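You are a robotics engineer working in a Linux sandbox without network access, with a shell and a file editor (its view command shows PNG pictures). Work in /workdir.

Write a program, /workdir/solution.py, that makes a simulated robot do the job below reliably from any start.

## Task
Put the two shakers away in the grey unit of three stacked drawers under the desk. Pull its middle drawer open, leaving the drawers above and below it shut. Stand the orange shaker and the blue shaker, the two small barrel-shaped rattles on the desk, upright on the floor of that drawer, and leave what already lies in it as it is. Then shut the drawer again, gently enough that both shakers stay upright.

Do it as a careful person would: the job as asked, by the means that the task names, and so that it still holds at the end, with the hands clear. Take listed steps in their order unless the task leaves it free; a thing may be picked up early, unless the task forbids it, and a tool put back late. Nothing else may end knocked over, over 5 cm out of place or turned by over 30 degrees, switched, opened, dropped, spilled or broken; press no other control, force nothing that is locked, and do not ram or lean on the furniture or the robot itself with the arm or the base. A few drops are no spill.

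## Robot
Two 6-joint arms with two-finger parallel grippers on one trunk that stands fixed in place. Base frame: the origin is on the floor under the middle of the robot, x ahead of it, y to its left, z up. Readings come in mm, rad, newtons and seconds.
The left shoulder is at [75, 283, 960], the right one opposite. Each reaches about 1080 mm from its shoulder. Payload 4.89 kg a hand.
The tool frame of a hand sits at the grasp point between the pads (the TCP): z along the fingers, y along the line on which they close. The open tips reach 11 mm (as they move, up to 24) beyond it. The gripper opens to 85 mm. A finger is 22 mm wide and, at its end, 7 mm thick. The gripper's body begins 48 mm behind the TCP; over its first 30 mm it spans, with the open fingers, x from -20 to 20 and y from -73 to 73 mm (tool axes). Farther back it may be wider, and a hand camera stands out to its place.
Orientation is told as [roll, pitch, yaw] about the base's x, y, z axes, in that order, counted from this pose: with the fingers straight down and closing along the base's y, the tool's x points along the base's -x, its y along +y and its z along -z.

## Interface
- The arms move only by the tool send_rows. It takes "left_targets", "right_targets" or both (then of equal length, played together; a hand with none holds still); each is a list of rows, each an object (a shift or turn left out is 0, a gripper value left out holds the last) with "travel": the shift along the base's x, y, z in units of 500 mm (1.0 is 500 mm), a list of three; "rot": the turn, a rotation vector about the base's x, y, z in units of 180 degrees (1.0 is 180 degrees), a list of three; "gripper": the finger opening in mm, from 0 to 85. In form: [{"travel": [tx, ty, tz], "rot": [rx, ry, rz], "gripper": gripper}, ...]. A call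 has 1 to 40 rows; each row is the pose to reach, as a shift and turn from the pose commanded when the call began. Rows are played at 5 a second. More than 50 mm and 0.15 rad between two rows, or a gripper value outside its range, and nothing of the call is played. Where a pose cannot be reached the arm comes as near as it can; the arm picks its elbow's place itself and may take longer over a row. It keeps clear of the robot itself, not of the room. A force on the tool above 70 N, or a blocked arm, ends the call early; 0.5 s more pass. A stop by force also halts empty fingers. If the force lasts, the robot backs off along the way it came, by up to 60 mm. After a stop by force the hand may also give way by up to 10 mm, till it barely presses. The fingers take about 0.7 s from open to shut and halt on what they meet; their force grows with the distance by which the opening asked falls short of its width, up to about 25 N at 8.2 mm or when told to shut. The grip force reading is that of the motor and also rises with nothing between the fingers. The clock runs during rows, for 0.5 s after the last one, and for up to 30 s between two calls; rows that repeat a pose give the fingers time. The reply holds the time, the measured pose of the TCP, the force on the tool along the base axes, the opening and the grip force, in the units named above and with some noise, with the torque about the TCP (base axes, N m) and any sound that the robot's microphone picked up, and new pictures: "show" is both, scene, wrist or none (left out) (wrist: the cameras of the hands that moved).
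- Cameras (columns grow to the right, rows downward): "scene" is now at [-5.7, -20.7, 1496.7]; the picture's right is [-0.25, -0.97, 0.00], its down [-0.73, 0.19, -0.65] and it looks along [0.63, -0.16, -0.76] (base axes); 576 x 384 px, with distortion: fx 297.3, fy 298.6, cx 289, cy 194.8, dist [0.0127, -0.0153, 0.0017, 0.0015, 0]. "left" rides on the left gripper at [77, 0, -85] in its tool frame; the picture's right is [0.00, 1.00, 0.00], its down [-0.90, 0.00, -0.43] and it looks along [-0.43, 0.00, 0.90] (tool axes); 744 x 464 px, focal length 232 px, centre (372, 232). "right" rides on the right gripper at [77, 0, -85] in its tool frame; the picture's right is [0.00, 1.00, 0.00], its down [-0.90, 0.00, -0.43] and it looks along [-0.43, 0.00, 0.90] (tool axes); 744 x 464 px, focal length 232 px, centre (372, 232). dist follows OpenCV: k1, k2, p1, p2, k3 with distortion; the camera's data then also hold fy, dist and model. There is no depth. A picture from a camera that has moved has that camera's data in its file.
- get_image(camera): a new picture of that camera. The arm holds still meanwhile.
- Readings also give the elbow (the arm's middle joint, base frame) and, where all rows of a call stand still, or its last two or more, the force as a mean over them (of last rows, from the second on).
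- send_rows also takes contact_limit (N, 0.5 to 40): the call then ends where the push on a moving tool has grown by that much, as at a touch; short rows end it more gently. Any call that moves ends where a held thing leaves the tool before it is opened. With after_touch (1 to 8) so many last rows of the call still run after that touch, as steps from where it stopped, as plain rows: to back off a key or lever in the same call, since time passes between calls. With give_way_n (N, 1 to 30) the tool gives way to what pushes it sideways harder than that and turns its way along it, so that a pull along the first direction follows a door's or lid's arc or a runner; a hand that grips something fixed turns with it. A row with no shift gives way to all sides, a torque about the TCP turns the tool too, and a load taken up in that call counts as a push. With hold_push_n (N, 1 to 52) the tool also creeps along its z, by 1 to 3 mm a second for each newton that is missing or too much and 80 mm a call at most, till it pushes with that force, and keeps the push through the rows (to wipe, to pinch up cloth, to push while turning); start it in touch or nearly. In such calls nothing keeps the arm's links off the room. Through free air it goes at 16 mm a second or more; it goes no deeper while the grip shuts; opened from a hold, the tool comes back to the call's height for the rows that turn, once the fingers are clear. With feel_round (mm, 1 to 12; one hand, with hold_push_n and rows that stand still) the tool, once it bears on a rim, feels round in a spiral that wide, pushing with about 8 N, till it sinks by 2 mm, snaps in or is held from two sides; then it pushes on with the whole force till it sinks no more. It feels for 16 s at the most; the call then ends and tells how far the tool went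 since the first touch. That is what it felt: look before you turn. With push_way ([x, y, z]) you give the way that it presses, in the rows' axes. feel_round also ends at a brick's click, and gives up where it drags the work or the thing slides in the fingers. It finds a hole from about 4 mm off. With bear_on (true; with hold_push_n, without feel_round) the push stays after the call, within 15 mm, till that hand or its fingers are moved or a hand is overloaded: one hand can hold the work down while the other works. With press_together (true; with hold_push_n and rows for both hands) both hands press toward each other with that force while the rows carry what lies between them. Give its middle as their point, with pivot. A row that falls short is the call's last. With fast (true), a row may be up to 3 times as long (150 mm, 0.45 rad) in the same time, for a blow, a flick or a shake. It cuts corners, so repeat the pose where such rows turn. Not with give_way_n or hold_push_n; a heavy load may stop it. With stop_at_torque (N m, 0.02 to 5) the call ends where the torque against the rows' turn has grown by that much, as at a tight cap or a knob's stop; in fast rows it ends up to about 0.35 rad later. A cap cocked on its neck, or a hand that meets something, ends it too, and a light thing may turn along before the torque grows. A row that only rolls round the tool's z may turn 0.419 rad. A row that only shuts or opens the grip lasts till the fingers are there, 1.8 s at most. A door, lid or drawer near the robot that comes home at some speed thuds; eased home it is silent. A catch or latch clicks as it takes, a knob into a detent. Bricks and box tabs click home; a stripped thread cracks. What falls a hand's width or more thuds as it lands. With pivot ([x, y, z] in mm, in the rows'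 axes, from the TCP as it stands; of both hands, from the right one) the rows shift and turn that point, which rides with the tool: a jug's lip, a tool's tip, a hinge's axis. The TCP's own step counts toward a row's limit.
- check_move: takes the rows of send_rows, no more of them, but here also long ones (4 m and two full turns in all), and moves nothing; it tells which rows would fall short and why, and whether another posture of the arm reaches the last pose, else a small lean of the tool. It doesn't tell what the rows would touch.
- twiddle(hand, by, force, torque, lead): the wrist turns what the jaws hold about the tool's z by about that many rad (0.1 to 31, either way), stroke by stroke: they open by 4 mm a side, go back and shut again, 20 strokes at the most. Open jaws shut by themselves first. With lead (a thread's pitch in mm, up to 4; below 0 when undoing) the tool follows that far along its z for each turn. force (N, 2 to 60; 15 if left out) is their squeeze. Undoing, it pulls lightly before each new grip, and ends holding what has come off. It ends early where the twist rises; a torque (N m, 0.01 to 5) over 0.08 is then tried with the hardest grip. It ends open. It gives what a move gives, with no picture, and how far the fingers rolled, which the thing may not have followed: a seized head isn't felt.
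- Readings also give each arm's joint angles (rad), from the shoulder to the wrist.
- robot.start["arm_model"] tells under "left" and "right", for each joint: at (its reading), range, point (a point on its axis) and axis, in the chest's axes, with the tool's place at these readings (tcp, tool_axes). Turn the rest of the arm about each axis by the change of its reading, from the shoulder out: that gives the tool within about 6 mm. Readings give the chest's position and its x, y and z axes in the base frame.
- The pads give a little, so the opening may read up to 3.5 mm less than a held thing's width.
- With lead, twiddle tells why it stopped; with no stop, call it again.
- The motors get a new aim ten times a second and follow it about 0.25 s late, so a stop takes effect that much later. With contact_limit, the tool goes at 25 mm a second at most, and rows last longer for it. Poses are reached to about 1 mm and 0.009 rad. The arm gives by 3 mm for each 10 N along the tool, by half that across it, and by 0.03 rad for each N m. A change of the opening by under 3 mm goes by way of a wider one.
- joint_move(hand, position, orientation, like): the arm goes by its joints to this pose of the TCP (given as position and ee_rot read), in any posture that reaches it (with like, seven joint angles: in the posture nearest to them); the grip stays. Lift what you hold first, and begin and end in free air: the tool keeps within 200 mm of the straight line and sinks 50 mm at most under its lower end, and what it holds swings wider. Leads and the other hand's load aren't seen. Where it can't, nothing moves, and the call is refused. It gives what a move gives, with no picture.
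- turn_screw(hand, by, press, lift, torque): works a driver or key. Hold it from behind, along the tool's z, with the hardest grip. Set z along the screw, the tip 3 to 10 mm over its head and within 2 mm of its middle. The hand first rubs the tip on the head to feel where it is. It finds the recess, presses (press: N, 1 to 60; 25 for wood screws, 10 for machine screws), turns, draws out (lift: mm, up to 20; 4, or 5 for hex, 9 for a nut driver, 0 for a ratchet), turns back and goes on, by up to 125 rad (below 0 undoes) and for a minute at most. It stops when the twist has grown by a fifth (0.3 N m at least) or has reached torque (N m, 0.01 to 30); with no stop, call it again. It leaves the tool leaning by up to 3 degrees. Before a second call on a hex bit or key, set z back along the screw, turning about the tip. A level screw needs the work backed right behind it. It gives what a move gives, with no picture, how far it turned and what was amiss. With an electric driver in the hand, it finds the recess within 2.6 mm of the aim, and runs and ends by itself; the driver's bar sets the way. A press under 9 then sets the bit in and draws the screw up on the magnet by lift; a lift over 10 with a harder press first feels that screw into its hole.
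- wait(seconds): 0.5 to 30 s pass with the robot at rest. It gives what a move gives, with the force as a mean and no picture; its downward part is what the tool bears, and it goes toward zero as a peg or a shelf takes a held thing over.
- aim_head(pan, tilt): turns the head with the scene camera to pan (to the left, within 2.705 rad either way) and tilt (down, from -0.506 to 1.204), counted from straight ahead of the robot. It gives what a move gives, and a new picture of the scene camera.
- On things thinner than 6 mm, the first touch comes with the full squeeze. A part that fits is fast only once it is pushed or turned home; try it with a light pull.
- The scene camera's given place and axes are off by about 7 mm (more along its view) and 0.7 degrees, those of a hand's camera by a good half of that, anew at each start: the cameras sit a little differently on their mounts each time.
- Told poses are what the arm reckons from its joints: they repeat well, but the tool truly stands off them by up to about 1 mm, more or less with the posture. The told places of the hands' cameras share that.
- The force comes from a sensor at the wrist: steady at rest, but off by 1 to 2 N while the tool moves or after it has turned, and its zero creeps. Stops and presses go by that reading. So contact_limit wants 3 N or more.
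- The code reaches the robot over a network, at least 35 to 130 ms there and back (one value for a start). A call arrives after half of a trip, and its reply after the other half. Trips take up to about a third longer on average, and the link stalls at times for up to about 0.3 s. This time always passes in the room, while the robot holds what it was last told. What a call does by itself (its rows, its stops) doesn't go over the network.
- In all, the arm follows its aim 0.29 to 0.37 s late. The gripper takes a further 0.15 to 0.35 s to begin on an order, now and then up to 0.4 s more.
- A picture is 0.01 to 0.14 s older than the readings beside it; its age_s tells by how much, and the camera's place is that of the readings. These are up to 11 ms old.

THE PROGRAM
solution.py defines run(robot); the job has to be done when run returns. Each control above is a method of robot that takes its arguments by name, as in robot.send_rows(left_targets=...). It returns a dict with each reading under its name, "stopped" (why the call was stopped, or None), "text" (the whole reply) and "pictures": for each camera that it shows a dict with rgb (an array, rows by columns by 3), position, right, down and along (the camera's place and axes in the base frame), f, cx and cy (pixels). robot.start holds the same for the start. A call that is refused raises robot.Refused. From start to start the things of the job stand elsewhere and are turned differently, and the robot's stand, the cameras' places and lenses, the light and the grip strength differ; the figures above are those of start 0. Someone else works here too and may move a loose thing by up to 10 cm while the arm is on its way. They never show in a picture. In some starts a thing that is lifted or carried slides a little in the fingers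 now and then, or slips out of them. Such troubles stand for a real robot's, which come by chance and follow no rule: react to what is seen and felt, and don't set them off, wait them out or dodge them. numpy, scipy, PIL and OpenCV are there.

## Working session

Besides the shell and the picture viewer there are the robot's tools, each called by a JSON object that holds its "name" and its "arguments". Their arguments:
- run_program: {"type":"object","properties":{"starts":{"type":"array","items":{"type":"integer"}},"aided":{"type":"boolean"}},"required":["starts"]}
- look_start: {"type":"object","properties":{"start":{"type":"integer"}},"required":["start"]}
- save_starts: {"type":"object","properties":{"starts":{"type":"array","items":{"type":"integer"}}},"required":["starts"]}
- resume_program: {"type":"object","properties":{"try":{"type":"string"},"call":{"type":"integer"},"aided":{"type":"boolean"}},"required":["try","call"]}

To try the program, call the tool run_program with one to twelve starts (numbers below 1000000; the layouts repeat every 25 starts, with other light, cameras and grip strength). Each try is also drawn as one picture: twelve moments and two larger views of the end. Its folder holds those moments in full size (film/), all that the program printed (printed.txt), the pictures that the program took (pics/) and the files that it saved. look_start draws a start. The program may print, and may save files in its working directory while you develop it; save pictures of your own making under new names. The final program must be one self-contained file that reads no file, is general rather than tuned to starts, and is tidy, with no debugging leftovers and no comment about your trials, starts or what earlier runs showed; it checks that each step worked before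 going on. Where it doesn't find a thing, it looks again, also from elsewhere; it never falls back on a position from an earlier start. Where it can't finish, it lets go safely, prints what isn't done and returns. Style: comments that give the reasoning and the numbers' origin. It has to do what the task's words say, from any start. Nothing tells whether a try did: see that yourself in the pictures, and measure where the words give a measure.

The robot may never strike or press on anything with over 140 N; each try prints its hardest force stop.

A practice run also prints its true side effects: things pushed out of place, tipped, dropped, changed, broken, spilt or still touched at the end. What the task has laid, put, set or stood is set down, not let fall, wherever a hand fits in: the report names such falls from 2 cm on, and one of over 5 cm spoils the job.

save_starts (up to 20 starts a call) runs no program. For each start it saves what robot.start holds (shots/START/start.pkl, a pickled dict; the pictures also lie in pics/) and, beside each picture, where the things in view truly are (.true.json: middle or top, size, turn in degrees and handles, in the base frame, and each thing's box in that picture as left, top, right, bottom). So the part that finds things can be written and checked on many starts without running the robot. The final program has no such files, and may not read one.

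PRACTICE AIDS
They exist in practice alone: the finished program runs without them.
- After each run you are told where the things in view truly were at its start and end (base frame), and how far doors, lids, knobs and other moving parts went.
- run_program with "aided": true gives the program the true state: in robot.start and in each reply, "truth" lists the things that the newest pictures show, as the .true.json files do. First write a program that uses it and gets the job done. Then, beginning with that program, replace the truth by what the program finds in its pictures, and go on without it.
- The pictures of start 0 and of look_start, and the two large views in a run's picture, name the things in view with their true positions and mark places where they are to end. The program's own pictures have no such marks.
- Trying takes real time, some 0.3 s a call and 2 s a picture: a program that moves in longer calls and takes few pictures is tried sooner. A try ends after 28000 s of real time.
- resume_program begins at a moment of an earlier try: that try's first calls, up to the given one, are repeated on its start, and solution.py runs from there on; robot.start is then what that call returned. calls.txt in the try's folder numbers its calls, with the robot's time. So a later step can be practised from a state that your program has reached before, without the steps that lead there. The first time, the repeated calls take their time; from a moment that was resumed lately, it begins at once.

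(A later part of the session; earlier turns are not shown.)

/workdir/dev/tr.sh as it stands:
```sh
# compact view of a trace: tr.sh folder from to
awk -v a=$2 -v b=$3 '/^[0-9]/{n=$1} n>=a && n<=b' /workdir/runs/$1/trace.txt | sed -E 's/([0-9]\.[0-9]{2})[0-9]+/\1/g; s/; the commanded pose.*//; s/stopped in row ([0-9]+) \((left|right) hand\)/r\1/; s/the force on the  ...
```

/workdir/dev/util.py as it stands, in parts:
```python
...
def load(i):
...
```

```bash
cd /workdir/dev; for s in 47 50; do echo == $s; n=$(awk '/^[0-9]/{n=$1} /STAGED/{print n; exit}' ../runs/011_start$s/trace.txt); sh tr.sh 011_start$s $n $((n+85)) | grep -v -E '^[0-9]+ pic|# eye|transfer' | head -120; done
```

```text
== 47
31 left 1 t 83.5 [572.5, -73.6, 611.1] F [1.7, -1.5, -3.2] w 0.0 g 22.8 
   # STAGED [-222.13  -43.96  610.  ]
   # LOST staged [-222.27  -44.11  611.1 ]
32 left 5 t 85.2 [572.3, -73, 680.7] F [1.4, -1.6, -3.8] w 0.0 g 21.7 
33 left 6 t 87.2 [531.2, -52.4, 562.6] F [1.9, -1, -3.2] w 85.2 g 0.0 
      truth [([-221, -72, 333], 90), ([75, -296, 795], 0)]
   # fit orange (0.13, [-202, -96, 357]) (0.46, [-218, -68, 333])
   # spots 78 set()
35 left 30 t 95.0 [430.2, 469.5, 1080] F [0.1, -0.5, -0.1] w 85.2 g 0.1 
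36 right 26 t 100.9 [561.3, -32.2, 432.1] F [-2.6, 0.3, -1.4] w 85.2 g 0.1 
      truth [([-221, -72, 333], 90), ([75, -296, 795], 0)]
   # fit orange (0.23, [-197, -95, 357]) (0.63, [-220, -72, 333])
   # label 0.0
38 right 16 t 105.0 [540.5, -33.6, 423.4] F [-3.4, 0, -1] w 85.2 g 0.0 
      truth [([-221, -72, 333], 90), ([75, -296, 795], 0)]
   # fit orange (0.11, [-253, -49, 357]) (0.54, [-222, -69, 333])
   # label 0.0
   # right orange right cost 2.76 side 1 grip [15. -1.  0. 15.] to [-90.99  18.   333.  ] [-0.71 -0.71  0.  ] top 392.0
40 right 35 t 121.8 [570.6, -61.7, 442.4] F [-0.4, 2.3, -0.3] w 58.5 g 0.0 
      truth [([-221, -72, 333], 90), ([75, -296, 795], 0)]
   # fit orange (0.1, [-235, -62, 357]) (0.43, [-224, -68, 333])
   # label 0.0
   # near 50.0 [-2.12 -0.7   0.  ] 0.99
42 right 6 {'cl': 6} t 124.7 [579, -76.5, 394.5] F [-0.9, -0.9, -0.2] w 58.5 g 0.0 
      truth [([-221, -72, 333], 90), ([75, -296, 795], 0)]
   # fit orange (0.21, [-221, -83, 357]) (0.48, [-223, -68, 333])
   # label 0.0
   # near 0 [-1.84 -0.7   0.  ] 0.99
44 right 6 {'cl': 6} t 127.5 [589.6, -88.3, 347.7] F [0, 0.5, -0.1] w 58.5 g 0.1 
45 right 1 t 129.4 [589.1, -88.4, 347.9] F [0.2, 0.9, 0.1] w 43.2 g 29.6 
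46 right 19 t 133.8 [621.6, 63.8, 392.5] F [-1.1, -1.8, -1] w 43.2 g 29.5 
47 right 14 {'cl': 4} t 136.8 [622.1, 63.5, 348.3] F [1, 0.3, 1.7] w 42.3 g 28.1 STOP r12: touch
   # down 0.30 True
48 right 1 t 138.0 [621.9, 63.4, 348.3] F [0.7, 0.4, 1.2] w 58.0 g 0.1 
49 right 9 t 140.4 [622.3, 63.3, 498.3] F [-0.1, 0.5, 0.5] w 58.0 g 0.0 
50 right 9 t 143.0 [594.1, 10.4, 575.7] F [1, 1.2, 0.5] w 85.2 g 0.1 
      truth [([-83, 13, 333], 90), ([75, -296, 795], 0)]
   # fit orange (0.28, [-9, -89, 357]) (0.56, [-86, 12, 333])
   # spots 91 set()
52 right 20 t 147.9 [567.9, 79.4, 433.2] F [0.2, 0.5, 0.6] w 85.2 g 0.0 
      truth [([-83, 13, 333], 90), ([75, -296, 795], 0)]
   # fit orange (0.19, [-57, 39, 357]) (0.6, [-83, 14, 333])
   # label 0.0
54 right 25 t 153.7 [602.9, 71.4, 447.2] F [1.5, 1, 0.8] w 85.2 g 0.1 
      truth [([-83, 13, 333], 90), ([75, -296, 795], 0)]
   # fit orange (0.16, [-66, -7, 357]) (0.56, [-85, 14, 333])
   # label 0.0
   # right orange right cost 0.24 side 0 grip [30. -1.  0.  7.] to [-244.99  -94.    357.  ] [0. 0. 1.] top 392.0
56 right 15 t 166.0 [626.6, 14.1, 426.6] F [0.6, 0.4, 0] w 58.0 g 0.1 
      truth [([-83, 13, 333], 90), ([75, -296, 795], 0)]
   # fit orange (0.15, [-99, -3, 357]) (0.6, [-82, 16, 333])
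   # label 0.0
   # near 50.0 [0.99 3.53 0.  ] 0.99
58 right 6 {'cl': 6} t 168.9 [627.9, 43.3, 382.9] F [0.3, -0.3, 0.8] w 58.0 g 0.0 
      truth [([-83, 13, 333], 90), ([75, -296, 795], 0)]
   # fit orange (0.2, [-92, 10, 357]) (0.6, [-82, 15, 333])
   # label 0.0
   # near 0 [1.42 3.11 0.  ] 0.99
60 right 6 {'cl': 6} t 171.8 [630.6, 66.8, 340.1] F [0.7, -0.3, 0.3] w 58.0 g 0.1 
61 right 1 t 173.6 [630.4, 66.9, 340.3] F [0.3, 0, 0.3] w 41.7 g 29.5 
62 right 18 t 177.8 [590.4, -117.7, 392.7] F [-1.1, 3, -2.4] w 41.7 g 29.7 
63 right 13 {'cl': 4} t 180.6 [590.8, -117.5, 356.9] F [0.5, -0.8, 0.9] w 41.1 g 29.9 STOP r11: touch
   # down -0.09 True
64 right 1 t 181.8 [590.7, -117.5, 356.9] F [0.2, -0.7, -0.3] w 58.5 g 0.0 
65 right 9 t 184.2 [589.9, -117.6, 506.9] F [0, -0.3, -0.3] w 58.5 g 0.0 
66 right 14 t 187.8 [595.3, 10.6, 576.2] F [2, -2.7, 1.1] w 85.2 g 0.1 
      truth [([-244, -97, 357], 0), ([75, -296, 795], 0)]
   # fit orange (0.44, [-247, -96, 357]) (0.13, [-262, -143, 333])
   # spots 93 set()
68 right 13 t 191.3 [576.7, -21.3, 392.9] F [-0.7, -1.3, 1.4] w 85.2 g 0.0 
      truth [([-244, -97, 357], 0), ([75, -296, 795], 0)]
   # fit orange (0.59, [-246, -97, 357]) (0.09, [-290, -138, 333])
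   # label 0.0
70 right 12 t 194.6 [587, -41.9, 431.6] F [-1, -2.2, 0.4] w 85.2 g 0.1 
      truth [([-244, -97, 357], 0), ([75, -296, 795], 0)]
   # fit orange (0.57, [-244, -96, 357]) (0.07, [-304, -113, 333])
   # label 5.0
72 right 26 t 200.9 [594.8, 10.5, 575.8] F [1.5, -2.1, 1] w 85.2 g 0.0 
      truth [([-244, -97, 357], 0), ([75, -296, 795], 0)]
   # fit orange (0.44, [-245, -96, 357]) (0.11, [-223, -137, 333])
   # spots 90 set()
74 right 18 t 206.4 [743.2, 159.3, 1078.5] F [1.5, -2.3, 1.4] w 85.2 g 0.2 
      truth [([-244, -97, 357], 0), ([75, -296, 795], 0)]
   # fit blue (0.92, [73, -295, 795]) (0.32, [82, -319, 771])
76 right 11 t 210.8 [929.4, -72.6, 896.7] F [2.3, -2, 2] w 85.2 g 0.0 
      truth [([-244, -97, 357], 0), ([75, -296, 795], 0)]
   # fit blue (0.75, [73, -294, 795]) (0.07, [59, -295, 771])
   # near 50.0 [-0.21  1.06  0.  ] 1.0
78 right 6 {'cl': 6} t 213.9 [944.2, -55.4, 850.4] F [-0.5, -0.6, -0.4] w 85.2 g 0.0 
      truth [([-244, -97, 357], 0), ([75, -296, 795], 0)]
   # fit blue (0.67, [73, -294, 795]) (0.1, [59, -294, 771])
   # near 0 [-0.32  0.6   0.  ] 1.0
80 right 6 {'cl': 6} t 216.7 [958, -42, 805.2] F [0, -0.1, 0.2] w 85.2 g 0.0 
81 right 1 t 219.1 [958, -42.1, 804.9] F [0.2, -0.1, -0.2] w 42.0 g 29.8 
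      truth [([-244, -97, 357], 0), ([75, -297, 795], 0)]
83 right 13 t 222.4 [719.6, 143.9, 825] F [0.2, 0.1, -0.9] w 42.0 g 29.8 
      truth [([-244, -97, 357], 0), ([37, 4, 815], 0)]
   # slide ((0.55), (-0.70)) 0.64 0.0
85 right 14 t 225.9 [601.5, 82.6, 426.5] F [-0.1, 0.4, -0.6] w 42.0 g 29.5 
86 right 17 {'cl': 4} t 229.6 [601.4, 83.8, 366.8] F [1.1, 0.4, 1.4] w 42.0 g 29.6 STOP r15: touch
   # down -0.19 True
87 right 1 t 231.0 [601.8, 82.9, 366.5] F [0.3, -0.5, -0.2] w 66.0 g 0.0 
88 right 9 t 233.4 [601.8, 82.7, 516.9] F [0.6, 0, -0.8] w 66.0 g 0.0 
89 right 6 t 235.4 [593.8, 10.8, 575.7] F [0.1, 0.5, -0.8] w 84.8 g 0.0 
      truth [([-244, -97, 357], 0), ([-88, 43, 357], 0)]
   # fit blue (0.68, [-92, 44, 357]) (0.24, [-33, 50, 333])
   # fit orange (0.44, [-247, -96, 357]) (0.11, [-227, -140, 333])
   # spots 56 set()
91 right 29 t 243.9 [408.9, -185.7, 405.7] F [0.9, -1, 0] w 34.0 g 0.0 
      truth [([-244, -97, 357], 0), ([-88, 43, 357], 0)]
   # bar 0.92 0.92
93 right 5 {'cl': 8} t 246.5 [424.5, -161, 371.9] F [-0.2, 0.2, 0.7] w 34.0 g 0.0 
94 right 1 t 247.9 [423.9, -160.3, 371.6] F [-1.3, 1.3, 0.1] w 11.6 g 29.6 
95 right 25 {'give_way_n': 5} t 253.5 [678.8, 94.2, 371.6] F [-4.4, 0.1, 0] w 11.6 g 29.9 
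96 right 15 {'cl': 10} t 256.6 [695.8, 111.2, 371.6] F [-1.7, 2.6, -0.3] w 11.6 g 29.9 STOP r12: touch
   # shut 0.65 True
97 right 1 t 257.8 [696.8, 110.3, 372.2] F [0.7, 0.5, -0.2] w 34.0 g 0.1 
98 right 6 t 259.6 [669.6, 64.6, 432.1] F [0.4, 0.3, 0.2] w 34.3 g 0.0 
      truth [([141, -97, 357], 0), ([295, 43, 357], 0)]
   # bar 0.86 1.02
== 50
30 right 1 t 78.9 [697.7, -54.7, 591.7] F [-0.3, -0.6, -0.1] w 0.0 g 29.7 
   # STAGED [-120.15  -18.84  591.9 ]
   # LOST staged [-120.44  -18.84  591.7 ]
31 right 9 t 81.4 [697.2, -54.4, 742.1] F [-0.2, -0.3, -0.9] w 0.0 g 29.4 
32 right 7 t 83.6 [664.9, -60.8, 576.1] F [0.1, -0.2, -0.4] w 85.1 g 0.0 
      truth [([-74, 1, 333], 90), ([192, -163, 795], 0)]
   # fit orange (0.24, [-11, -89, 357]) (0.58, [-76, 4, 333])
   # spots 85 set()
34 right 9 t 86.3 [685.9, -6.3, 447.9] F [-1.7, 0, -0.2] w 85.1 g 0.1 
      truth [([-74, 1, 333], 90), ([192, -163, 795], 0)]
   # fit orange (0.14, [-75, -18, 357]) (0.54, [-75, 5, 333])
   # label 0.0
36 right 18 t 90.8 [729.6, -68.8, 432.6] F [-3.2, 5.2, -5.2] w 85.1 g 0.1 
      truth [([-74, 1, 333], 90), ([192, -163, 795], 0)]
   # fit orange (0.18, [-97, -22, 357]) (0.54, [-75, 5, 333])
   # label 7.0
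   # right orange right cost 2.76 side 2 grip [ 0. -1. 11. 15.] to [-106.44  -24.    333.  ] [-0.86 -0.5   0.  ] top 392.0
38 right 10 t 100.9 [687.6, -0.3, 445.3] F [-3.5, 4.9, -4.3] w 58.1 g 0.0 
      truth [([-74, 1, 333], 90), ([192, -163, 795], 0)]
   # fit orange (0.26, [-74, 26, 357]) (0.56, [-75, 6, 333])
   # near 50.0 [-0.28  1.13  0.  ] 0.99
40 right 6 {'cl': 6} t 103.8 [696.4, 2.8, 396.8] F [0, 0.2, 0.4] w 58.1 g 0.1 
      truth [([-74, 1, 333], 90), ([192, -163, 795], 0)]
   # fit orange (0.17, [-65, 17, 357]) (0.58, [-74, 5, 333])
   # near 0 [0.57 1.13 0.  ] 0.99
42 right 6 {'cl': 6} t 106.8 [708.7, 5.1, 348] F [-0.1, -0.1, 0.2] w 58.1 g 0.1 
43 right 1 t 108.2 [708.7, 5.1, 348.1] F [-0.4, -0.2, 0.7] w 41.6 g 36.7 
44 right 26 t 110.3 [707.8, -4.5, 391.8] F [0.8, -1.2, 0.2] w 0.0 g 19.9 STOP r8: the held thing left the tool
   # LOST r8: the held thing left the tool
45 right 9 t 112.8 [707.9, -4.4, 541.5] F [0.5, -0.8, -0.2] w 0.0 g 19.4 
46 right 14 t 116.4 [601.5, -124.3, 563.6] F [0.1, 2.4, -1.8] w 85.1 g 0.1 
      truth [([-41, -28, 333], 90), ([192, -163, 795], 0)]
   # fit orange (0.22, [-49, -49, 357]) (0.76, [-41, -25, 333])
   # spots 109 set()
48 right 18 t 120.9 [728.3, -62.1, 430] F [-0.6, -1.7, 1] w 85.1 g 0.1 
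      truth [([-41, -28, 333], 90), ([192, -163, 795], 0)]
   # fit orange (0.14, [-80, -22, 357]) (0.56, [-42, -24, 333])
   # label 0.0
   # right orange right cost 3.68 side 2 grip [-15.  -1.  22.  15.] to [-246.44  -66.    333.  ] [0.86 0.5  0.  ] top 392.0
50 right 10 t 131.1 [736, -14.6, 442.2] F [0.3, 0.6, -1.3] w 58.3 g 0.1 
      truth [([-41, -28, 333], 90), ([192, -163, 795], 0)]
   # fit orange (0.17, [17, -56, 357]) (0.82, [-42, -25, 333])
   # label 0.0
   # near 50.0 [ 0.28 -0.28  0.  ] 0.99
52 right 6 {'cl': 6} t 134.1 [742.7, 1.1, 395.2] F [-0.7, 0, 0.9] w 58.3 g 0.0 
      truth [([-41, -28, 333], 90), ([192, -163, 795], 0)]
   # fit orange (0.23, [-12, -30, 357]) (0.55, [-41, -24, 333])
   # label 0.0
   # near 0 [0.43 0.42 0.  ] 0.99
54 right 6 {'cl': 6} t 137.0 [747.2, 17.1, 347.5] F [0.2, 0, -0.1] w 58.3 g 0.1 
55 right 1 t 139.2 [747.2, 17.1, 347.7] F [0.2, -0.1, 0.2] w 41.6 g 36.3 
56 right 10 t 141.8 [648, -156.1, 392.1] F [0.5, 1.3, -2.1] w 41.6 g 36.1 
57 right 14 {'cl': 4} t 144.8 [647.6, -156, 348.2] F [0, -0.9, 1.3] w 41.6 g 36.8 STOP r12: touch
   # down 0.19 True
58 right 1 t 146.1 [647.5, -156, 348.2] F [-0.3, -0.3, 0] w 58.3 g 0.1 
59 right 9 t 148.6 [647.2, -156.2, 498.5] F [-0.3, -0.8, -0.6] w 58.3 g 0.2 
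60 right 7 t 150.8 [601.2, -123.9, 562.1] F [-0.1, -0.1, -0.3] w 85.1 g 0.0 
      truth [([-245, -76, 333], 90), ([192, -163, 795], 0)]
   # fit orange (0.18, [-269, -85, 357]) (0.56, [-248, -73, 333])
   # spots 86 set()
62 right 33 t 158.4 [662.5, -121.3, 433] F [4.8, -8.3, 5.8] w 85.1 g 0.1 
      truth [([-245, -76, 333], 90), ([192, -163, 795], 0)]
   # fit orange (0.16, [-277, -92, 357]) (0.63, [-249, -75, 333])
   # label 0.0
64 right 15 t 162.6 [695.3, -149.7, 434.9] F [3.5, -6.9, 5.4] w 85.1 g 0.1 
      truth [([-245, -76, 333], 90), ([192, -163, 795], 0)]
   # fit orange (0.12, [-220, -45, 357]) (0.37, [-248, -74, 333])
   # label 0.0
   # right orange right cost 0.42 side 0 grip [30. -1.  0.  7.] to [-246.44  -80.    357.  ] [0. 0. 1.] top 392.0
66 right 39 t 179.8 [660.6, -136, 426.4] F [0.6, -3.3, 0.7] w 58.3 g 0.0 
      truth [([-245, -76, 333], 90), ([192, -163, 795], 0)]
   # fit orange (0.18, [-242, -69, 357]) (0.6, [-249, -74, 333])
   # label 0.0
   # near 50.0 [-0.71  0.14  0.  ] 1.00
68 right 6 {'cl': 6} t 182.8 [652.1, -160.4, 383.7] F [0.1, 0.3, 1.3] w 58.3 g 0.1 
      truth [([-245, -76, 333], 90), ([192, -163, 795], 0)]
   # fit orange (0.16, [-227, -62, 357]) (0.56, [-249, -74, 333])
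   # label 0.0
   # near 0 [-0.56  0.28  0.  ] 1.00
70 right 6 {'cl': 6} t 185.7 [645.4, -184.1, 339.7] F [-0.1, -0.2, -0.3] w 58.3 g 0.0 
71 right 1 t 187.6 [645.3, -183.9, 339.9] F [-0.1, 0.1, -0.1] w 41.6 g 37.0 
72 right 34 t 189.8 [646.5, -183.6, 391.7] F [0.4, -0.6, -0.5] w 0.0 g 21.5 STOP r8: the held thing left the tool
   # LOST r8: the held thing left the tool
73 right 9 t 192.3 [646.5, -183.6, 541.5] F [0.5, -0.8, -0.5] w 0.0 g 21.6 
74 right 12 t 195.5 [601.8, -124.3, 563.2] F [-0.9, 2.3, -2.7] w 85.1 g 0.0 
      truth [([-254, -114, 333], 90), ([192, -163, 795], 0)]
   # fit orange (0.17, [-218, -73, 357]) (0.46, [-252, -108, 333])
   # spots 97 set()
76 right 35 t 203.4 [667.2, -147, 432.6] F [3.5, -5.4, 4.3] w 85.1 g 0.1 
      truth [([-254, -114, 333], 90), ([192, -163, 795], 0)]
   # fit orange (0.2, [-286, -126, 357]) (0.62, [-257, -112, 333])
   # label 6.0
   # right orange right cost 0.54 side 0 grip [30. -1. 22.  7.] to [-92.44  88.   357.  ] [0. 0. 1.] top 422.0
78 right 31 t 220.1 [687.3, -147.9, 426.7] F [0.1, -0.3, -1] w 58.3 g 0.0 
      truth [([-254, -114, 333], 90), ([192, -163, 795], 0)]
   # fit orange (0.17, [-251, -109, 357]) (0.43, [-258, -112, 333])
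   # near 50.0 [-0.71 -0.71  0.  ] 0.99
80 right 6 {'cl': 6} t 223.0 [678.5, -172.3, 383.3] F [0.3, 0.3, 0.7] w 58.3 g 0.1 
      truth [([-254, -114, 333], 90), ([192, -163, 795], 0)]
   # fit orange (0.14, [-236, -100, 357]) (0.24, [-256, -112, 333])
   # near 0 [-0.71 -0.71  0.  ] 0.99
82 right 5 t 224.9 [687, -147.2, 426.4] F [0.1, -0.8, 0.2] w 58.3 g 0.1 
   # right orange right cost 0.59 side 0 grip [30. -1. 22.  7.] to [-92.44  88.   357.  ] [0. 0. 1.] top 422.0
83 right 3 t 233.7 [685.3, -148.7, 426.4] F [0.1, 0.1, 0] w 58.3 g 0.1 
      truth [([-254, -114, 333], 90), ([192, -163, 795], 0)]
   # fit orange (0.21, [-252, -109, 357]) (0.45, [-258, -112, 333])
   # near 50.0 [-0.14  0.14  0.  ] 0.99
85 right 6 {'cl': 6} t 236.7 [678.8, -171.7, 383.5] F [-0.1, 0.2, 0.2] w 58.3 g 0.0 
      truth [([-254, -114, 333], 90), ([192, -163, 795], 0)]
   # fit orange (0.13, [-252, -111, 357]) (0.36, [-258, -111, 333])
   # near 0 [-1.27  0.71  0.  ] 0.99
87 right 6 {'cl': 6} t 239.6 [670.6, -195.9, 340.2] F [-0.1, 0.2, -0.2] w 58.3 g 0.1 
88 right 1 t 241.1 [670.5, -195.8, 340.4] F [0.1, 0.3, 0.4] w 41.6 g 37.3 
89 right 20 t 245.8 [646, 34.5, 421.5] F [1.1, 2.2, -2.4] w 41.1 g 36.7 
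90 right 14 {'cl': 4} t 248.8 [645.9, 34.8, 377.1] F [0.2, 0.6, 1.7] w 41.1 g 36.4 STOP r13: touch
   # down -1.89 True
91 right 1 t 250.4 [645.9, 34.9, 377.1] F [0.2, 1.1, 0.6] w 58.1 g 0.1 
92 right 9 t 252.9 [645.6, 35, 527] F [0, 0.2, -0.1] w 58.1 g 0.0 
93 right 16 t 256.9 [601.3, -124.1, 563.4] F [-1.8, 0.9, -1] w 84.7 g 0.1 
      truth [([-91, 86, 357], 0), ([192, -163, 795], 0)]
```

```bash
cd /workdir/dev; sh tr.sh 011_start50 93 140 | grep -v -E '^[0-9]+ pic|# eye|transfer|# fit' | head -60;  for s in 48; do echo == $s; n=$(awk '/^[0-9]/{n=$1} /STAGED/{print n; exit}' ../runs/011_start$s/trace.txt); sh tr.sh 011_start$s $n $((n+75)) | grep -v -E '^[0-9]+ pic|# eye|transfer' | head -120; done
```

```text
93 right 16 t 256.9 [601.3, -124.1, 563.4] F [-1.8, 0.9, -1] w 84.7 g 0.1 
      truth [([-91, 86, 357], 0), ([192, -163, 795], 0)]
   # spots 96 set()
95 right 16 t 261.1 [735.6, 9.5, 1015.8] F [-2.7, 1.2, -1.3] w 84.7 g 0.1 
      truth [([-91, 86, 357], 0), ([192, -163, 795], 0)]
97 right 21 t 267.4 [430, -469.8, 1079.7] F [0.4, -3.5, 2.8] w 84.7 g 0.0 
98 left 22 t 272.6 [964.8, 81.4, 889.6] F [-1, 0, 1.9] w 85.1 g 0.0 
      truth [([-91, 86, 357], 0), ([192, -163, 795], 0)]
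   # near 50.0 [-0.43 -3.11  0.  ] 1.0
100 left 6 {'cl': 6} t 275.6 [990.7, 71, 847.5] F [0.8, -0.2, 0.4] w 85.1 g 0.0 
      truth [([-91, 86, 357], 0), ([192, -163, 795], 0)]
   # near 0 [-0.64 -2.4   0.  ] 1.0
102 left 6 {'cl': 6} t 278.6 [1015.7, 65.5, 804.9] F [0.3, 0.1, -0.2] w 85.1 g 0.1 
103 left 1 t 281.2 [1015.6, 65.5, 804.9] F [-0.5, -0.1, -0.2] w 41.6 g 36.5 
      truth [([-91, 86, 357], 0), ([191, -163, 795], 0)]
105 left 12 t 284.4 [830.1, 32.2, 825.4] F [2.2, 0, -1.9] w 41.6 g 36.7 
      truth [([-91, 86, 357], 0), ([37, -53, 815], 0)]
   # slide ((0.74), (0.20)) 0.59 0.79
107 left 15 t 287.7 [700.8, -38.2, 520.8] F [1.5, 0, -2.2] w 0.0 g 29.7 STOP r14: the held thing left the tool
   # LOST r14: the held thing left the tool
108 left 9 t 290.2 [702.2, -38.2, 672.6] F [1.4, 0, -2.3] w 0.0 g 29.3 
109 left 29 t 296.9 [601.1, -123.9, 563.1] F [-2.4, -1.6, 0.6] w 85.1 g 0.1 
      truth [([-91, 86, 357], 0), ([-103, -28, 357], 0)]
   # spots 66 set()
111 left 11 t 300.4 [655.1, -95.1, 441.1] F [-1.2, -1.5, 1.2] w 85.1 g 0.1 
      truth [([-91, 86, 357], 0), ([-103, -28, 357], 0)]
   # label 0.0
113 left 38 t 309.7 [428.9, 469.8, 1079.8] F [0.8, -0.8, -1.1] w 85.1 g 0.0 
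114 right 25 t 315.5 [699.1, -59.6, 468] F [2.3, -8.4, 6.4] w 84.7 g 0.0 
      truth [([-91, 86, 357], 0), ([-103, -28, 357], 0)]
   # label 10.0
   # right blue right cost -0.36 side 8 grip [70.01  1.   11.    0.  ] to [-92.44 -24.   357.  ] [0. 0. 1.] top 422.0
116 right 24 t 328.7 [682.5, -38.6, 462.4] F [0.3, -4.4, 2.7] w 58.1 g 0.1 
      truth [([-91, 86, 357], 0), ([-103, -28, 357], 0)]
   # near 50.0 [-1.44  1.95  0.  ] 1.0
118 right 6 {'cl': 6} t 331.9 [696.1, -42.4, 414.8] F [-0.3, -0.4, 0.4] w 58.1 g 0.1 
      truth [([-91, 86, 357], 0), ([-103, -28, 357], 0)]
   # near 0 [-1.55  0.85  0.  ] 1.0
120 right 6 {'cl': 6} t 334.9 [712.3, -49.1, 368.2] F [0.3, 0.5, 0.3] w 58.1 g 0.1 
121 right 1 t 337.0 [712.3, -49, 368.4] F [0, 0.4, -0.2] w 41.6 g 37.6 
122 right 7 t 339.1 [721.3, -38.6, 421.9] F [0.2, -0.6, -0.2] w 41.6 g 35.1 
123 right 16 {'cl': 4} t 340.9 [721.1, -38.8, 407.2] F [1.2, 0.2, 0.2] w 41.1 g 35.9 STOP r6: touch
   # down 39.19 True
124 right 13 {'cl': 4} t 342.0 [721.3, -38.7, 407.2] F [0.3, 0.2, 0.6] w 41.1 g 35.4 STOP r3: touch
   # down 39.19 True
125 right 1 t 343.3 [721.3, -38.7, 407.2] F [-0.2, 0, -0.3] w 58.3 g 0.0 
126 right 9 t 345.9 [721.4, -38.4, 557.2] F [-0.7, 0.2, -0.3] w 58.3 g 0.1 
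127 right 22 t 351.1 [601, -124.1, 562.9] F [-2.2, 5.9, -4.3] w 85.1 g 0.0 
      truth [([-91, 86, 357], 0), ([-90, -29, 357], 0)]
   # spots 66 set()
129 right 23 t 357.3 [472.4, -252.1, 405.7] F [-3, 3.5, -2.3] w 33.7 g 0.0 
      truth [([-91, 86, 357], 0), ([-90, -29, 357], 0)]
   # bar 0.88 1.08
131 right 5 {'cl': 8} t 360.0 [493.3, -231.9, 372.1] F [0.2, 0.2, -0.1] w 33.7 g 0.1 
132 right 1 t 361.5 [493.4, -232, 372.1] F [-0.3, -0.1, 0.3] w 11.7 g 37.3 
133 right 25 {'give_way_n': 5} t 367.2 [748.7, 23.3, 372.2] F [-4.7, 1.3, 0.1] w 11.7 g 36.9 
134 right 15 {'cl': 10} t 370.1 [766.1, 40.9, 372.1] F [0.4, 0.4, 0] w 11.7 g 36.8 STOP r12: touch
   # shut 0.66 True
135 right 1 t 371.6 [767.4, 39.9, 372.1] F [0.3, 0.4, 0.1] w 34.1 g 0.2 
136 right 6 t 373.5 [730.3, 3.6, 433.4] F [1.2, 0.4, -0.2] w 34.1 g 0.0 
== 48
48 right 1 t 121.9 [606.4, 77.9, 615.1] F [0.2, 0.1, -0.3] w 0.0 g 22.3 
   # STAGED [-91.12  37.04 615.  ]
   # LOST staged [-91.33  36.69 615.1 ]
49 right 5 t 123.6 [605.9, 78, 684.8] F [0.4, 0.3, -0.8] w 0.0 g 22.6 
50 right 6 t 125.7 [593.2, 13.4, 576.7] F [-0.2, 0.5, 0] w 85.1 g 0.0 
      truth [([-141, -80, 332], 90), ([121, -317, 795], 0)]
   # fit orange (0.14, [-138, -55, 357]) (0.34, [-143, -81, 333])
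   # spots 89 set()
52 right 16 t 130.0 [608.5, 2.9, 432.3] F [-0.4, 1.9, -2.5] w 85.1 g 0.0 
      truth [([-141, -80, 332], 90), ([121, -317, 795], 0)]
   # fit orange (0.17, [-138, -48, 357]) (0.43, [-144, -81, 333])
   # label 13.0
   # right orange right cost 0.58 side 0 grip [30. -1. 11.  7.] to [-259.18  -94.    357.  ] [0. 0. 1.] top 422.0
54 right 29 t 144.9 [610, 1, 426.6] F [1, -2.5, 3.4] w 58.5 g 0.1 
      truth [([-141, -80, 332], 90), ([121, -317, 795], 0)]
   # fit orange (0.18, [-140, -56, 357]) (0.44, [-141, -80, 333])
   # near 50.0 [0.99 2.69 0.  ] 0.99
56 right 6 {'cl': 6} t 148.0 [628.5, -13.8, 383] F [-0.3, 0.1, 0.4] w 58.5 g 0.1 
      truth [([-141, -80, 332], 90), ([121, -317, 795], 0)]
   # fit orange (0.16, [-143, -60, 357]) (0.23, [-163, -68, 333])
   # near 0 [0.99 2.69 0.  ] 0.99
58 right 5 t 149.9 [610.7, 1.2, 426.4] F [-0.7, 0, -0.1] w 58.5 g 0.0 
   # right orange right cost 0.56 side 0 grip [30. -1. 11.  7.] to [-259.18  -94.    357.  ] [0. 0. 1.] top 422.0
59 right 3 t 159.4 [608.4, 1.9, 426.7] F [0, -0.2, 0.2] w 58.5 g 0.0 
      truth [([-141, -80, 332], 90), ([121, -317, 795], 0)]
   # fit orange (0.18, [-140, -57, 357]) (0.44, [-141, -81, 333])
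   # near 50.0 [ 0.85 -0.    0.  ] 0.99
61 right 6 {'cl': 6} t 162.5 [628, -15.6, 383.8] F [-0.7, 0.6, 0.4] w 58.5 g 0.0 
      truth [([-141, -80, 332], 90), ([121, -317, 795], 0)]
   # fit orange (0.18, [-140, -57, 357]) (0.37, [-143, -79, 333])
   # near 0 [-1.98  0.    0.  ] 0.99
63 right 6 {'cl': 6} t 165.5 [642.3, -30, 346.5] F [0.1, -0.2, 0.3] w 58.5 g 0.2 STOP r6: touch
64 right 1 t 167.5 [640.9, -29.9, 346.5] F [0.5, -0.4, 0] w 41.4 g 30.7 
65 right 12 t 170.7 [625, -60.5, 422.2] F [0.1, 0.7, -2.9] w 41.4 g 31.0 
66 right 16 {'cl': 4} t 173.9 [624.6, -60.4, 374.3] F [0.2, 0.1, -0.2] w 41.4 g 30.8 STOP r13: touch
   # down 6.30 True
67 right 7 {'cl': 4} t 175.3 [625.4, -60.7, 373.4] F [0, 0.3, -0.1] w 41.4 g 30.8 STOP r4: touch
   # down 5.39 True
68 right 1 t 176.6 [625.5, -60.7, 373.5] F [0.1, -0.3, 0.1] w 58.5 g 0.1 
69 right 9 t 179.2 [625, -61, 523] F [0.1, 0, -0.1] w 58.9 g 0.0 
70 right 23 t 184.7 [529, -50.5, 563.4] F [0.1, -0.7, 3.2] w 85.1 g 0.1 
      truth [([-177, -93, 356], 90), ([121, -317, 795], 0)]
   # fit orange (0.21, [-193, -56, 357]) (0.69, [-178, -101, 333])
   # spots 96 set()
   # right orange right cost 1.35 side 0 grip [30. -1. 22.  7.] to [-105.18   88.    357.  ] [0. 0. 1.] top 422.0
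72 right 22 t 198.5 [571.3, -69.9, 427] F [0.1, 0.3, 1.3] w 58.5 g 0.0 
      truth [([-177, -93, 356], 90), ([121, -317, 795], 0)]
   # fit orange (0.12, [-174, -93, 357]) (0.31, [-147, -133, 333])
   # near 50.0 [44.69 -0.35  0.  ] 0.99
74 right 3 t 200.0 [571.1, -69.8, 426.2] F [-0.2, -0.2, 0.7] w 58.5 g 0.1 
   # right orange left cost 1.59 side 0 grip [30. -1. 22.  7.] to [-91.18  88.   357.  ] [0. 0. 1.] top 422.0
75 right 26 t 214.7 [429.1, -470.2, 1080.5] F [-0.7, 0.4, 0.2] w 85.1 g 0.0 
76 left 31 t 223.2 [615.1, -75.6, 426.5] F [-4.5, -2.9, 4.1] w 58.5 g 0.1 
      truth [([-177, -93, 356], 90), ([121, -317, 795], 0)]
   # fit orange (0.15, [-154, -112, 357]) (0.29, [-157, -119, 333])
   # near 50.0 [-17.11   2.43   0.  ] 0.98
78 left 3 t 224.7 [614.8, -76.2, 426.5] F [-4.8, -3.3, 3.6] w 58.5 g 0.1 
   # right orange left cost 0.99 side 0 grip [30. -1. 22.  7.] to [-91.18  88.   357.  ] [0. 0. 1.] top 422.0
79 left 4 t 234.8 [600.3, -60.3, 426.7] F [-4.8, -2.7, 2.8] w 58.5 g 0.1 
      truth [([-177, -93, 356], 90), ([121, -317, 795], 0)]
   # fit orange (0.1, [-184, -87, 357]) (0.24, [-160, -126, 333])
   # near 50.0 [0. 0. 0.] 1.00
81 left 3 t 236.3 [600.2, -60.3, 426.6] F [-4.4, -2.6, 2.7] w 58.5 g 0.0 
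82 left 21 t 241.5 [529.5, -51.2, 563.3] F [-0.2, -0.2, -0.5] w 85.1 g 0.0 
      truth [([-177, -93, 356], 90), ([121, -317, 795], 0)]
   # fit orange (0.24, [-191, -56, 357]) (0.71, [-176, -100, 333])
   # spots 86 set()
   # right orange left cost 1.32 side 0 grip [30. -1. 22.  7.] to [-91.18  88.   357.  ] [0. 0. 1.] top 422.0
84 left 22 t 255.7 [571.9, -69.1, 426.5] F [-5.5, -2.9, 3.1] w 58.5 g 0.1 
      truth [([-177, -93, 356], 90), ([121, -317, 795], 0)]
   # fit orange (0.11, [-207, -52, 357]) (0.23, [-150, -130, 333])
   # near 50.0 [0. 0. 0.] 1.0
86 left 3 t 257.2 [572, -69, 426.5] F [-5.3, -3, 3.2] w 58.5 g 0.1 
   # right orange right cost 1.24 side 0 grip [30. -1. 22.  7.] to [-91.18  88.   357.  ] [0. 0. 1.] top 422.0
87 left 35 t 275.1 [429.7, 470.1, 1079.8] F [-5.3, -4.9, 2.6] w 85.1 g 0.0 
88 right 26 t 281.1 [572.2, -69, 426.6] F [0.2, 0, 0.7] w 58.5 g 0.1 
      truth [([-177, -93, 356], 90), ([121, -317, 795], 0)]
   # fit orange (0.15, [-213, -55, 357]) (0.3, [-148, -132, 333])
   # near 50.0 [42.14 -2.61  0.  ] 0.99
90 right 3 t 282.7 [572.3, -69, 426.6] F [0, 0.3, 0.8] w 58.5 g 0.1 
   # right orange left cost 1.53 side 0 grip [30. -1. 22.  7.] to [-91.18  88.   357.  ] [0. 0. 1.] top 422.0
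91 right 26 t 297.8 [430.2, -469.9, 1079.7] F [-0.9, 0.9, -0.1] w 85.1 g 0.0 
92 left 39 t 308.6 [615.3, -65.2, 426.6] F [-5.2, -2.7, 2.9] w 58.5 g 0.1 
      truth [([-177, -93, 356], 90), ([121, -317, 795], 0)]
   # fit orange (0.11, [-163, -129, 357]) (0.31, [-159, -120, 333])
   # near 50.0 [-16.4    0.31   0.  ] 0.99
94 left 3 t 310.2 [615.6, -64.2, 426.8] F [-5.5, -3, 3.4] w 58.5 g 0.1 
95 left 21 t 315.2 [529.1, -50.8, 563.1] F [-0.3, -0.1, -1.5] w 85.1 g 0.0 
      truth [([-177, -93, 356], 90), ([121, -317, 795], 0)]
   # fit orange (0.23, [-189, -73, 357]) (0.7, [-175, -101, 333])
   # spots 90 set()
   # right orange right cost 1.36 side 0 grip [30. -1. 22.  7.] to [-105.18   74.    357.  ] [0. 0. 1.] top 422.0
97 left 28 t 331.8 [430.2, 469.6, 1079.7] F [-5.1, -5.1, 2.3] w 85.1 g 0.0 
98 right 26 t 337.8 [572.1, -68.6, 426.7] F [0.2, -0.1, 0.7] w 58.5 g 0.1 
      truth [([-177, -93, 356], 90), ([121, -317, 795], 0)]
   # fit orange (0.15, [-176, -94, 357]) (0.28, [-147, -132, 333])
   # near 50.0 [0. 0. 0.] 1.0
100 right 3 t 339.4 [573.1, -67.8, 426.7] F [0.1, -0.5, 0.8] w 58.5 g 0.1 
   # right orange right cost 1.26 side 0 grip [30. -1. 22.  7.] to [-105.18   74.    357.  ] [0. 0. 1.] top 422.0
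      truth [([-177, -93, 356], 90), ([121, -317, 795], 0)]
   # fit orange (0.14, [-207, -57, 357]) (0.3, [-148, -132, 333])
   # near 50.0 [41.71 -3.03  0.  ] 0.99
102 right 3 t 350.1 [572.3, -68.5, 426.8] F [0, -0.1, 0.6] w 58.5 g 0.1 
   # right orange left cost 1.51 side 0 grip [30. -1. 22.  7.] to [-91.18  32.   357.  ] [0. 0. 1.] top 422.0
103 right 26 t 365.4 [430.1, -469.7, 1079.8] F [-0.5, 0.4, 0.2] w 85.1 g 0.1 
104 left 38 t 374.8 [614, -75.4, 426.7] F [-5.3, -2.9, 3.5] w 58.5 g 0.0 
      truth [([-177, -93, 356], 90), ([121, -317, 795], 0)]
   # fit orange (0.15, [-148, -129, 357]) (0.31, [-157, -120, 333])
   # near 50.0 [-15.13   2.14   0.  ] 0.98
106 left 3 t 376.3 [613.8, -75.5, 426.6] F [-5.4, -2.7, 3.7] w 58.5 g 0.0 
107 left 22 t 381.6 [529.2, -50.7, 562.8] F [0, -0.9, -0.7] w 85.1 g 0.1 
      truth [([-177, -93, 356], 90), ([121, -317, 795], 0)]
   # fit orange (0.21, [-190, -73, 357]) (0.71, [-175, -100, 333])
   # spots 87 set()
   # right orange left cost 1.22 side 0 grip [ 30.  -1. -11.   7.] to [-91.18 116.   357.  ] [0. 0. 1.] top 392.0
109 left 22 t 396.3 [605.1, -73, 427.1] F [-5.2, -2.4, 3.6] w 58.5 g 0.1 
      truth [([-177, -93, 356], 90), ([121, -317, 795], 0)]
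   # fit orange (0.12, [-196, -61, 357]) (0.28, [-157, -123, 333])
   # near 50.0 [28.7 -3.3  0. ] 0.99
111 left 3 t 397.9 [605, -72.1, 426] F [-5.2, -2.9, 3.6] w 58.5 g 0.1 
```

```bash
cd /workdir/dev; ls ../runs/011_start47; python3 - <<'EOF'
import pickle,re
for s,rng in ((47,range(29,90)),(50,range(27,127))):
    log=pickle.load(open(f'../runs/011_start{s}/log.pkl','rb'))
    print(s,[k for k in log[30][2].keys()])
    for n in rng:
        t=log[n][2]['text']
        ls=[l for l in t.split('\n') if re.search('sound|hear|thud|click|micro',l)]
        if ls: print(n,ls)
print(log[107][2]['text'][:1500])
EOF
sed -n 100,130p ../runs/011_start50/calls.txt | cut -c1-150
```

```text
calls.txt
film
film.png
log.pkl
pics
printed.txt
solution.py
trace.txt
47 ['stopped', 'text', 't', 'left_position', 'left_ee_rot', 'left_contact_force', 'left_mean force', 'left_torque', 'left_width', 'left_grasp_force', 'left_joint angles', 'left_elbow', 'right_position', 'right_ee_rot', 'right_contact_force', 'right_mean force', 'right_torque', 'right_width', 'right_grasp_force', 'right_joint angles', 'right_elbow', "left joints allow a turn about the tool's z of", 'chest position', 'chest axes', 'head pan, tilt', 'heard', 'truth']
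30 ['heard: thud']
50 ['stopped', 'text', 't', 'left_position', 'left_ee_rot', 'left_contact_force', 'left_mean force', 'left_torque', 'left_width', 'left_grasp_force', 'left_joint angles', 'left_elbow', 'right_position', 'right_ee_rot', 'right_contact_force', 'right_mean force', 'right_torque', 'right_width', 'right_grasp_force', 'right_joint angles', 'right_elbow', "right joints allow a turn about the tool's z of", 'chest position', 'chest axes', 'head pan, tilt', 'truth']
29 ['heard: thud']
107 ['heard: thud']
t: 287.7
left_position: [700.8, -38.2, 520.8]
left_ee_rot: [0.012, -0.553, 0.785]
left_contact_force: [1.5, 0.0, -2.2]
left_torque: [0.13, 0.14, 0.14]
left_width: 0.0
left_grasp_force: 29.7
left_joint angles: [0.611, 1.428, 0.0, 1.03, 2.55, 2.117, 1.374]
left_elbow: [401.0, 173.0, 1021.0]
right_position: [430.4, -469.7, 1079.8]
right_ee_rot: [0.0, 0.002, -0.304]
right_contact_force: [0.4, -3.5, 2.7]
right_torque: [0.57, -0.01, 0.07]
right_width: 84.7
right_grasp_force: 0.0
right_joint angles: [-0.501, -0.339, 0.0, 2.009, 1.669, 1.571, -0.197]
right_elbow: [-61.0, -346.1, 1361.0]
left joints allow a turn about the tool's z of: [4.363, -1.571]
chest position: [0.3, 0.1, 959.9]
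chest axes: [[1.0, 0.0, -0.0003], [0.0, 1.0, 0.0], [0.0003, 0.0, 1.0]]
head pan, tilt: [0.257, 0.817]
heard: thud
stopped in row 14 (left hand): the held thing left the tool; the commanded pose is now the measured one
100 275.6 s send_rows
101 275.7 s get_image
102 278.6 s send_rows
103 281.2 s send_rows
104 281.2 s get_image
105 284.4 s send_rows
106 284.4 s get_image
107 287.7 s send_rows
108 290.2 s send_rows
109 296.9 s send_rows
110 297.0 s get_image
111 300.4 s send_rows
112 300.4 s get_image
113 309.7 s send_rows
114 315.5 s send_rows
115 315.6 s get_image
116 328.7 s send_rows
117 328.8 s get_image
118 331.9 s send_rows
119 332.0 s get_image
120 334.9 s send_rows
121 337.0 s send_rows
122 339.1 s send_rows
123 340.9 s send_rows
124 342.0 s send_rows
125 343.3 s send_rows
126 345.9 s send_rows
127 351.1 s send_rows
128 351.1 s get_image
129 357.3 s send_rows
130 357.4 s get_image
```

```bash
cd /workdir/dev; s=49; n=$(awk '/^[0-9]/{n=$1} /STAGED/{print n; exit}' ../runs/011_start$s/trace.txt); sh tr.sh 011_start$s $n $((n+45)) | grep -v -E '^[0-9]+ pic|# eye|transfer' | head -90; grep -E 'truth' ../runs/011_start49/trace.txt | uniq -c | tail -30 | cut -c1-120
```

```text
46 right 1 t 108.9 [712.1, 35.7, 616.2] F [-2.1, -0.3, 0.1] w 0.0 g 23.3 
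   # STAGED [-95.26 -15.09 615.9 ]
   # LOST staged [-95.26 -15.37 616.2 ]
47 right 5 t 110.6 [712.3, 35.9, 685.4] F [-2.4, -0.1, -0.2] w 0.0 g 23.7 
48 right 5 t 112.4 [690, 11.8, 573.4] F [-0.5, -0.4, 0.3] w 85.1 g 0.0 
      truth [([-221, -54, 357], 0), ([21, 4, 333], 90)]
   # fit blue (0.15, [15, 34, 357]) (0.77, [20, 4, 333])
   # fit orange (0.62, [-224, -52, 357]) (0.16, [9, -91, 333])
   # spots 43 set()
50 right 20 t 117.5 [700.9, 107.6, 418.3] F [4.7, 2.7, -2.5] w 85.1 g 0.1 
      truth [([-221, -54, 357], 0), ([21, 4, 333], 90)]
   # fit blue (0.15, [19, 42, 357]) (0.61, [21, 4, 333])
   # label 0.0
   # nudge right [20. 12.  1. 28.] 0.26
52 right 17 t 122.1 [713.4, 113.8, 466.9] F [1.2, 0.8, -0.3] w 0.0 g 23.5 
      truth [([-221, -54, 357], 0), ([21, 4, 333], 90)]
   # fit blue (0.18, [16, 30, 357]) (0.77, [20, 5, 333])
   # near 50.0 [-1.84 -0.14  0.  ] 0.99
54 right 6 {'cl': 6} t 125.4 [727, 123.9, 422.5] F [-0.8, -0.2, 0.2] w 0.0 g 23.8 STOP r6: touch
   # TOUCH 1.96
55 right 5 t 127.0 [713.2, 113.8, 466.6] F [0.6, 0.2, -0.1] w 0.0 g 23.7 
   # nudge right [20. 12.  1. 28.] 0.32
56 right 3 t 128.5 [711.5, 112.5, 466.3] F [-0.1, -0.1, 0.1] w 0.0 g 23.2 
      truth [([-221, -54, 357], 0), ([21, 4, 333], 90)]
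   # fit blue (0.2, [16, 31, 357]) (0.77, [21, 5, 333])
   # near 50.0 [0.57 0.57 0.  ] 1.0
58 right 6 {'cl': 6} t 131.7 [727.7, 124.5, 423.7] F [-1.2, -1.2, 0.7] w 0.0 g 23.7 STOP r6: touch
   # TOUCH 3.00
59 right 5 t 133.4 [710.7, 112.3, 466.5] F [0, -0.2, -0.2] w 0.0 g 23.3 
   # nudge right [20. 12.  1. 28.] 0.29
      truth [([-221, -54, 357], 0), ([21, 4, 333], 90)]
   # fit blue (0.18, [16, 30, 357]) (0.76, [20, 5, 333])
   # near 50.0 [-0.28 -0.57  0.  ] 1.0
61 right 6 {'cl': 6} t 136.8 [727.9, 124.4, 423.2] F [0, -0.2, 0.7] w 0.0 g 23.3 STOP r6: touch
   # TOUCH 2.49
62 right 5 t 138.5 [711.7, 112.7, 466] F [0.4, 0.5, 0.1] w 0.0 g 23.3 
63 right 6 t 140.5 [666.4, 34.8, 572.9] F [0.1, -0.1, -0.1] w 85.1 g 0.1 
      truth [([-221, -54, 357], 0), ([21, 4, 333], 90)]
   # fit blue (0.13, [-14, 22, 357]) (0.79, [20, 3, 333])
   # fit orange (0.6, [-223, -53, 357]) (0.17, [9, -91, 333])
   # spots 45 set()
65 right 15 t 144.5 [702.1, 107.9, 418.3] F [3.2, 1.7, -1.2] w 85.1 g 0.0 
      truth [([-221, -54, 357], 0), ([21, 4, 333], 90)]
   # fit blue (0.11, [43, -28, 357]) (0.66, [21, 5, 333])
   # label 0.0
   # nudge right [20. 12.  1. 28.] 0.25
67 right 14 t 148.3 [712.7, 113.5, 467] F [-0.1, 0, 0.2] w 0.0 g 23.2 
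      truth [([-221, -54, 357], 0), ([21, 4, 333], 90)]
   # fit blue (0.17, [18, 30, 357]) (0.78, [21, 5, 333])
   # near 50.0 [-0.85 -0.    0.  ] 0.99
69 right 6 {'cl': 6} t 151.6 [728, 124.3, 423.3] F [0.2, 0.3, 0.9] w 0.0 g 23.0 STOP r6: touch
   # TOUCH 2.67
70 right 5 t 153.2 [712.8, 113.9, 466.1] F [0.2, 0.4, -0.4] w 0.0 g 23.4 
   # nudge right [20. 12.  1. 28.] 0.29
      truth [([-221, -54, 357], 0), ([21, 4, 333], 90)]
   # fit blue (0.15, [17, 29, 357]) (0.76, [21, 5, 333])
   # near 50.0 [0. 0. 0.] 1.0
72 right 6 {'cl': 6} t 156.6 [728.1, 124.8, 423.2] F [-0.4, -0.3, 0.8] w 0.0 g 22.7 STOP r6: touch
   # TOUCH 2.47
73 right 5 t 158.3 [711.8, 113.2, 466.4] F [-0.1, -0.2, -0.1] w 0.0 g 22.7 
   # nudge right [20. 12.  1. 28.] 0.29
      truth [([-221, -54, 357], 0), ([21, 4, 333], 90)]
   # fit blue (0.19, [17, 31, 357]) (0.76, [20, 5, 333])
   # near 50.0 [-0.42 -0.42  0.  ] 1.0
75 right 6 {'cl': 6} t 161.6 [727.1, 124, 423.2] F [-0.5, -1.4, 0.9] w 0.0 g 22.7 STOP r6: touch
   # TOUCH 2.61
76 right 5 t 163.2 [712.3, 113.3, 466.3] F [0.1, -0.1, 0.2] w 0.0 g 22.9 
77 right 6 t 165.2 [666.4, 35.3, 573.7] F [0.9, -0.4, -0.3] w 85.1 g 0.0 
      truth [([-221, -54, 357], 0), ([21, 4, 333], 90)]
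   # fit blue (0.14, [15, 32, 357]) (0.78, [20, 3, 333])
   # fit orange (0.6, [-223, -54, 357]) (0.15, [9, -92, 333])
   # spots 47 set()
79 right 16 t 169.4 [702.9, 105.6, 418.1] F [3.4, 1.7, -1.2] w 85.1 g 0.2 
      truth [([-221, -54, 357], 0), ([21, 4, 333], 90)]
   # fit blue (0.14, [20, 44, 357]) (0.63, [21, 5, 333])
   # label 0.0
   # nudge right [20. 12.  1. 28.] 0.28
81 right 13 t 173.0 [713.4, 113, 466.5] F [0.5, -0.4, 0.1] w 0.0 g 23.3 
      truth [([-221, -54, 357], 0), ([21, 4, 333], 90)]
   # fit blue (0.15, [17, 29, 357]) (0.78, [20, 5, 333])
   # near 50.0 [-0.85 -0.    0.  ] 0.99
83 right 6 {'cl': 6} t 176.2 [727.8, 123.9, 423.5] F [0.2, 0.2, 0.5] w 0.0 g 23.4 STOP r6: touch
   # TOUCH 2.80
84 right 5 t 177.9 [712.3, 112.5, 466.3] F [0, 0.2, -0.2] w 0.0 g 22.9 
   # nudge right [20. 12.  1. 28.] 0.31
      truth [([-221, -54, 357], 0), ([21, 4, 333], 90)]
   # fit blue (0.15, [17, 30, 357]) (0.75, [21, 6, 333])
   # near 50.0 [-0.28  0.57  0.  ] 0.99
86 right 6 {'cl': 6} t 181.2 [727.5, 124.4, 423.4] F [-2, -1.4, 1.2] w 0.0 g 23.4 STOP r6: touch
   # TOUCH 2.70
      6       truth [([122.0, -65.0, 795.0], 0), ([13.0, 61.0, 795.0], 0)]
      1       truth [([122.0, -64.0, 795.0], 0), ([13.0, 61.0, 795.0], 0)]
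      1       truth [([34.0, -65.0, 815.0], 0), ([13.0, 61.0, 795.0], 0)]
      5       truth [([-221.0, -54.0, 357.0], 0), ([13.0, 61.0, 795.0], 0)]
      1       truth [([-221.0, -54.0, 357.0], 0), ([16.0, 11.0, 814.0], 0)]
    124       truth [([-221.0, -54.0, 357.0], 0), ([21.0, 4.0, 333.0], 90)]
      1       truth [([140.0, -55.0, 357.0], 0), ([389.0, 7.0, 333.0], 90)]
```

```bash
cd /workdir; cat > solution.py <<'EOF'
def run(robot):
    robot.wait(seconds=1.0)
EOF
```

```text
(no output)
```

{"name": "resume_program", "arguments": {"try": "011_start47", "call": 33, "aided": true}}

```text
start 47: the program ran to its end; ended at 89 s after 1 calls; force stops 0; side effects: shaker orange tipped; shaker orange was dropped, not set down; shaker was let fall 25 cm into its place; picture: runs/012_start47/film.png
truly, at the start (base frame, mm): middle drawer unit drawer middle [847.0, 268.0, 349.0], slid to 0.0 (shut 0.0, open 405.0); shaker middle [792.0, 229.0, 795.0], turned -152.0 degrees; shaker middle [958.0, -40.0, 795.0], turned -24.0 degrees; drive middle [762.0, 536.0, 808.0], turned -45.0 degrees; marker middle [784.0, 429.0, 757.0], turned -41.0 degrees; pen middle [640.0, 575.0, 754.0], turned -48.0 degrees; copy button middle [681.0, 627.0, 805.0], slid to -0.0 (shut 0.0, open 2.0); drive middle [792.0, 566.0, 808.0], turned -45.0 degrees; charger switch middle [864.0, 420.0, 780.0], turned to -12.0 degrees (shut -12.0, open 12.0); drive rack middle [792.0, 566.0, 765.0], turned -45.0 degrees; dock switch middle [625.0, 682.0, 806.0], turned to -12.0 degrees (shut -12.0, open 12.0); drive middle [822.0, 595.0, 808.0], turned -45.0 degrees; drive dock middle [674.0, 674.0, 777.0], turned -45.0 degrees; battery charger middle [907.0,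 426.0, 765.0], turned -45.0 degrees; battery middle [938.0, 348.0, 757.0], turned -37.0 degrees
truly, at the end (base frame, mm): middle drawer unit drawer middle [576.0, -4.0, 349.0], slid to 384.2 (shut 0.0, open 405.0); shaker middle [591.0, -91.0, 333.0], turned -97.0 degrees; middle drawer unit drawer inside top [619.0, 39.0, 312.0], turned -45.0 degrees; shaker middle [958.0, -40.0, 795.0], turned -24.0 degrees; coiled cable middle [511.0, 22.0, 319.0], turned -34.0 degrees; plug charger middle [667.0, -79.0, 324.0], turned -75.0 degrees; string winder middle [667.0, 172.0, 319.0], turned -70.0 degrees; acoustic string pack middle [784.0, 69.0, 316.0], turned -44.0 degrees
truly, parts that move: middle drawer unit drawer slides from 0 (shut) to 405 (open) mm: 0 at the start, 0 to 384.2 on the way, 384.2 at the end; copy button slides from 0 (shut) to 2 (open) mm: -0 at the start, -0 to -0 on the way, -0 at the end; charger switch turns from -12 (shut) to 12 (open) degrees: -12 at the start, -12 to -12 on the way, -12 at the end; dock switch turns from -12 (shut) to 12 (open) degrees: -12 at the start, -12 to -12 on the way, -12 at the end; top drawer unit drawer slides from 0 (shut) to 405 (open) mm: 0 at the start, 0 to 0 on the way, 0 at the end; bottom drawer unit drawer slides from 0 (shut) to 405 (open) mm: 0 at the start, 0 to 0 on the way, 0 at the end
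```

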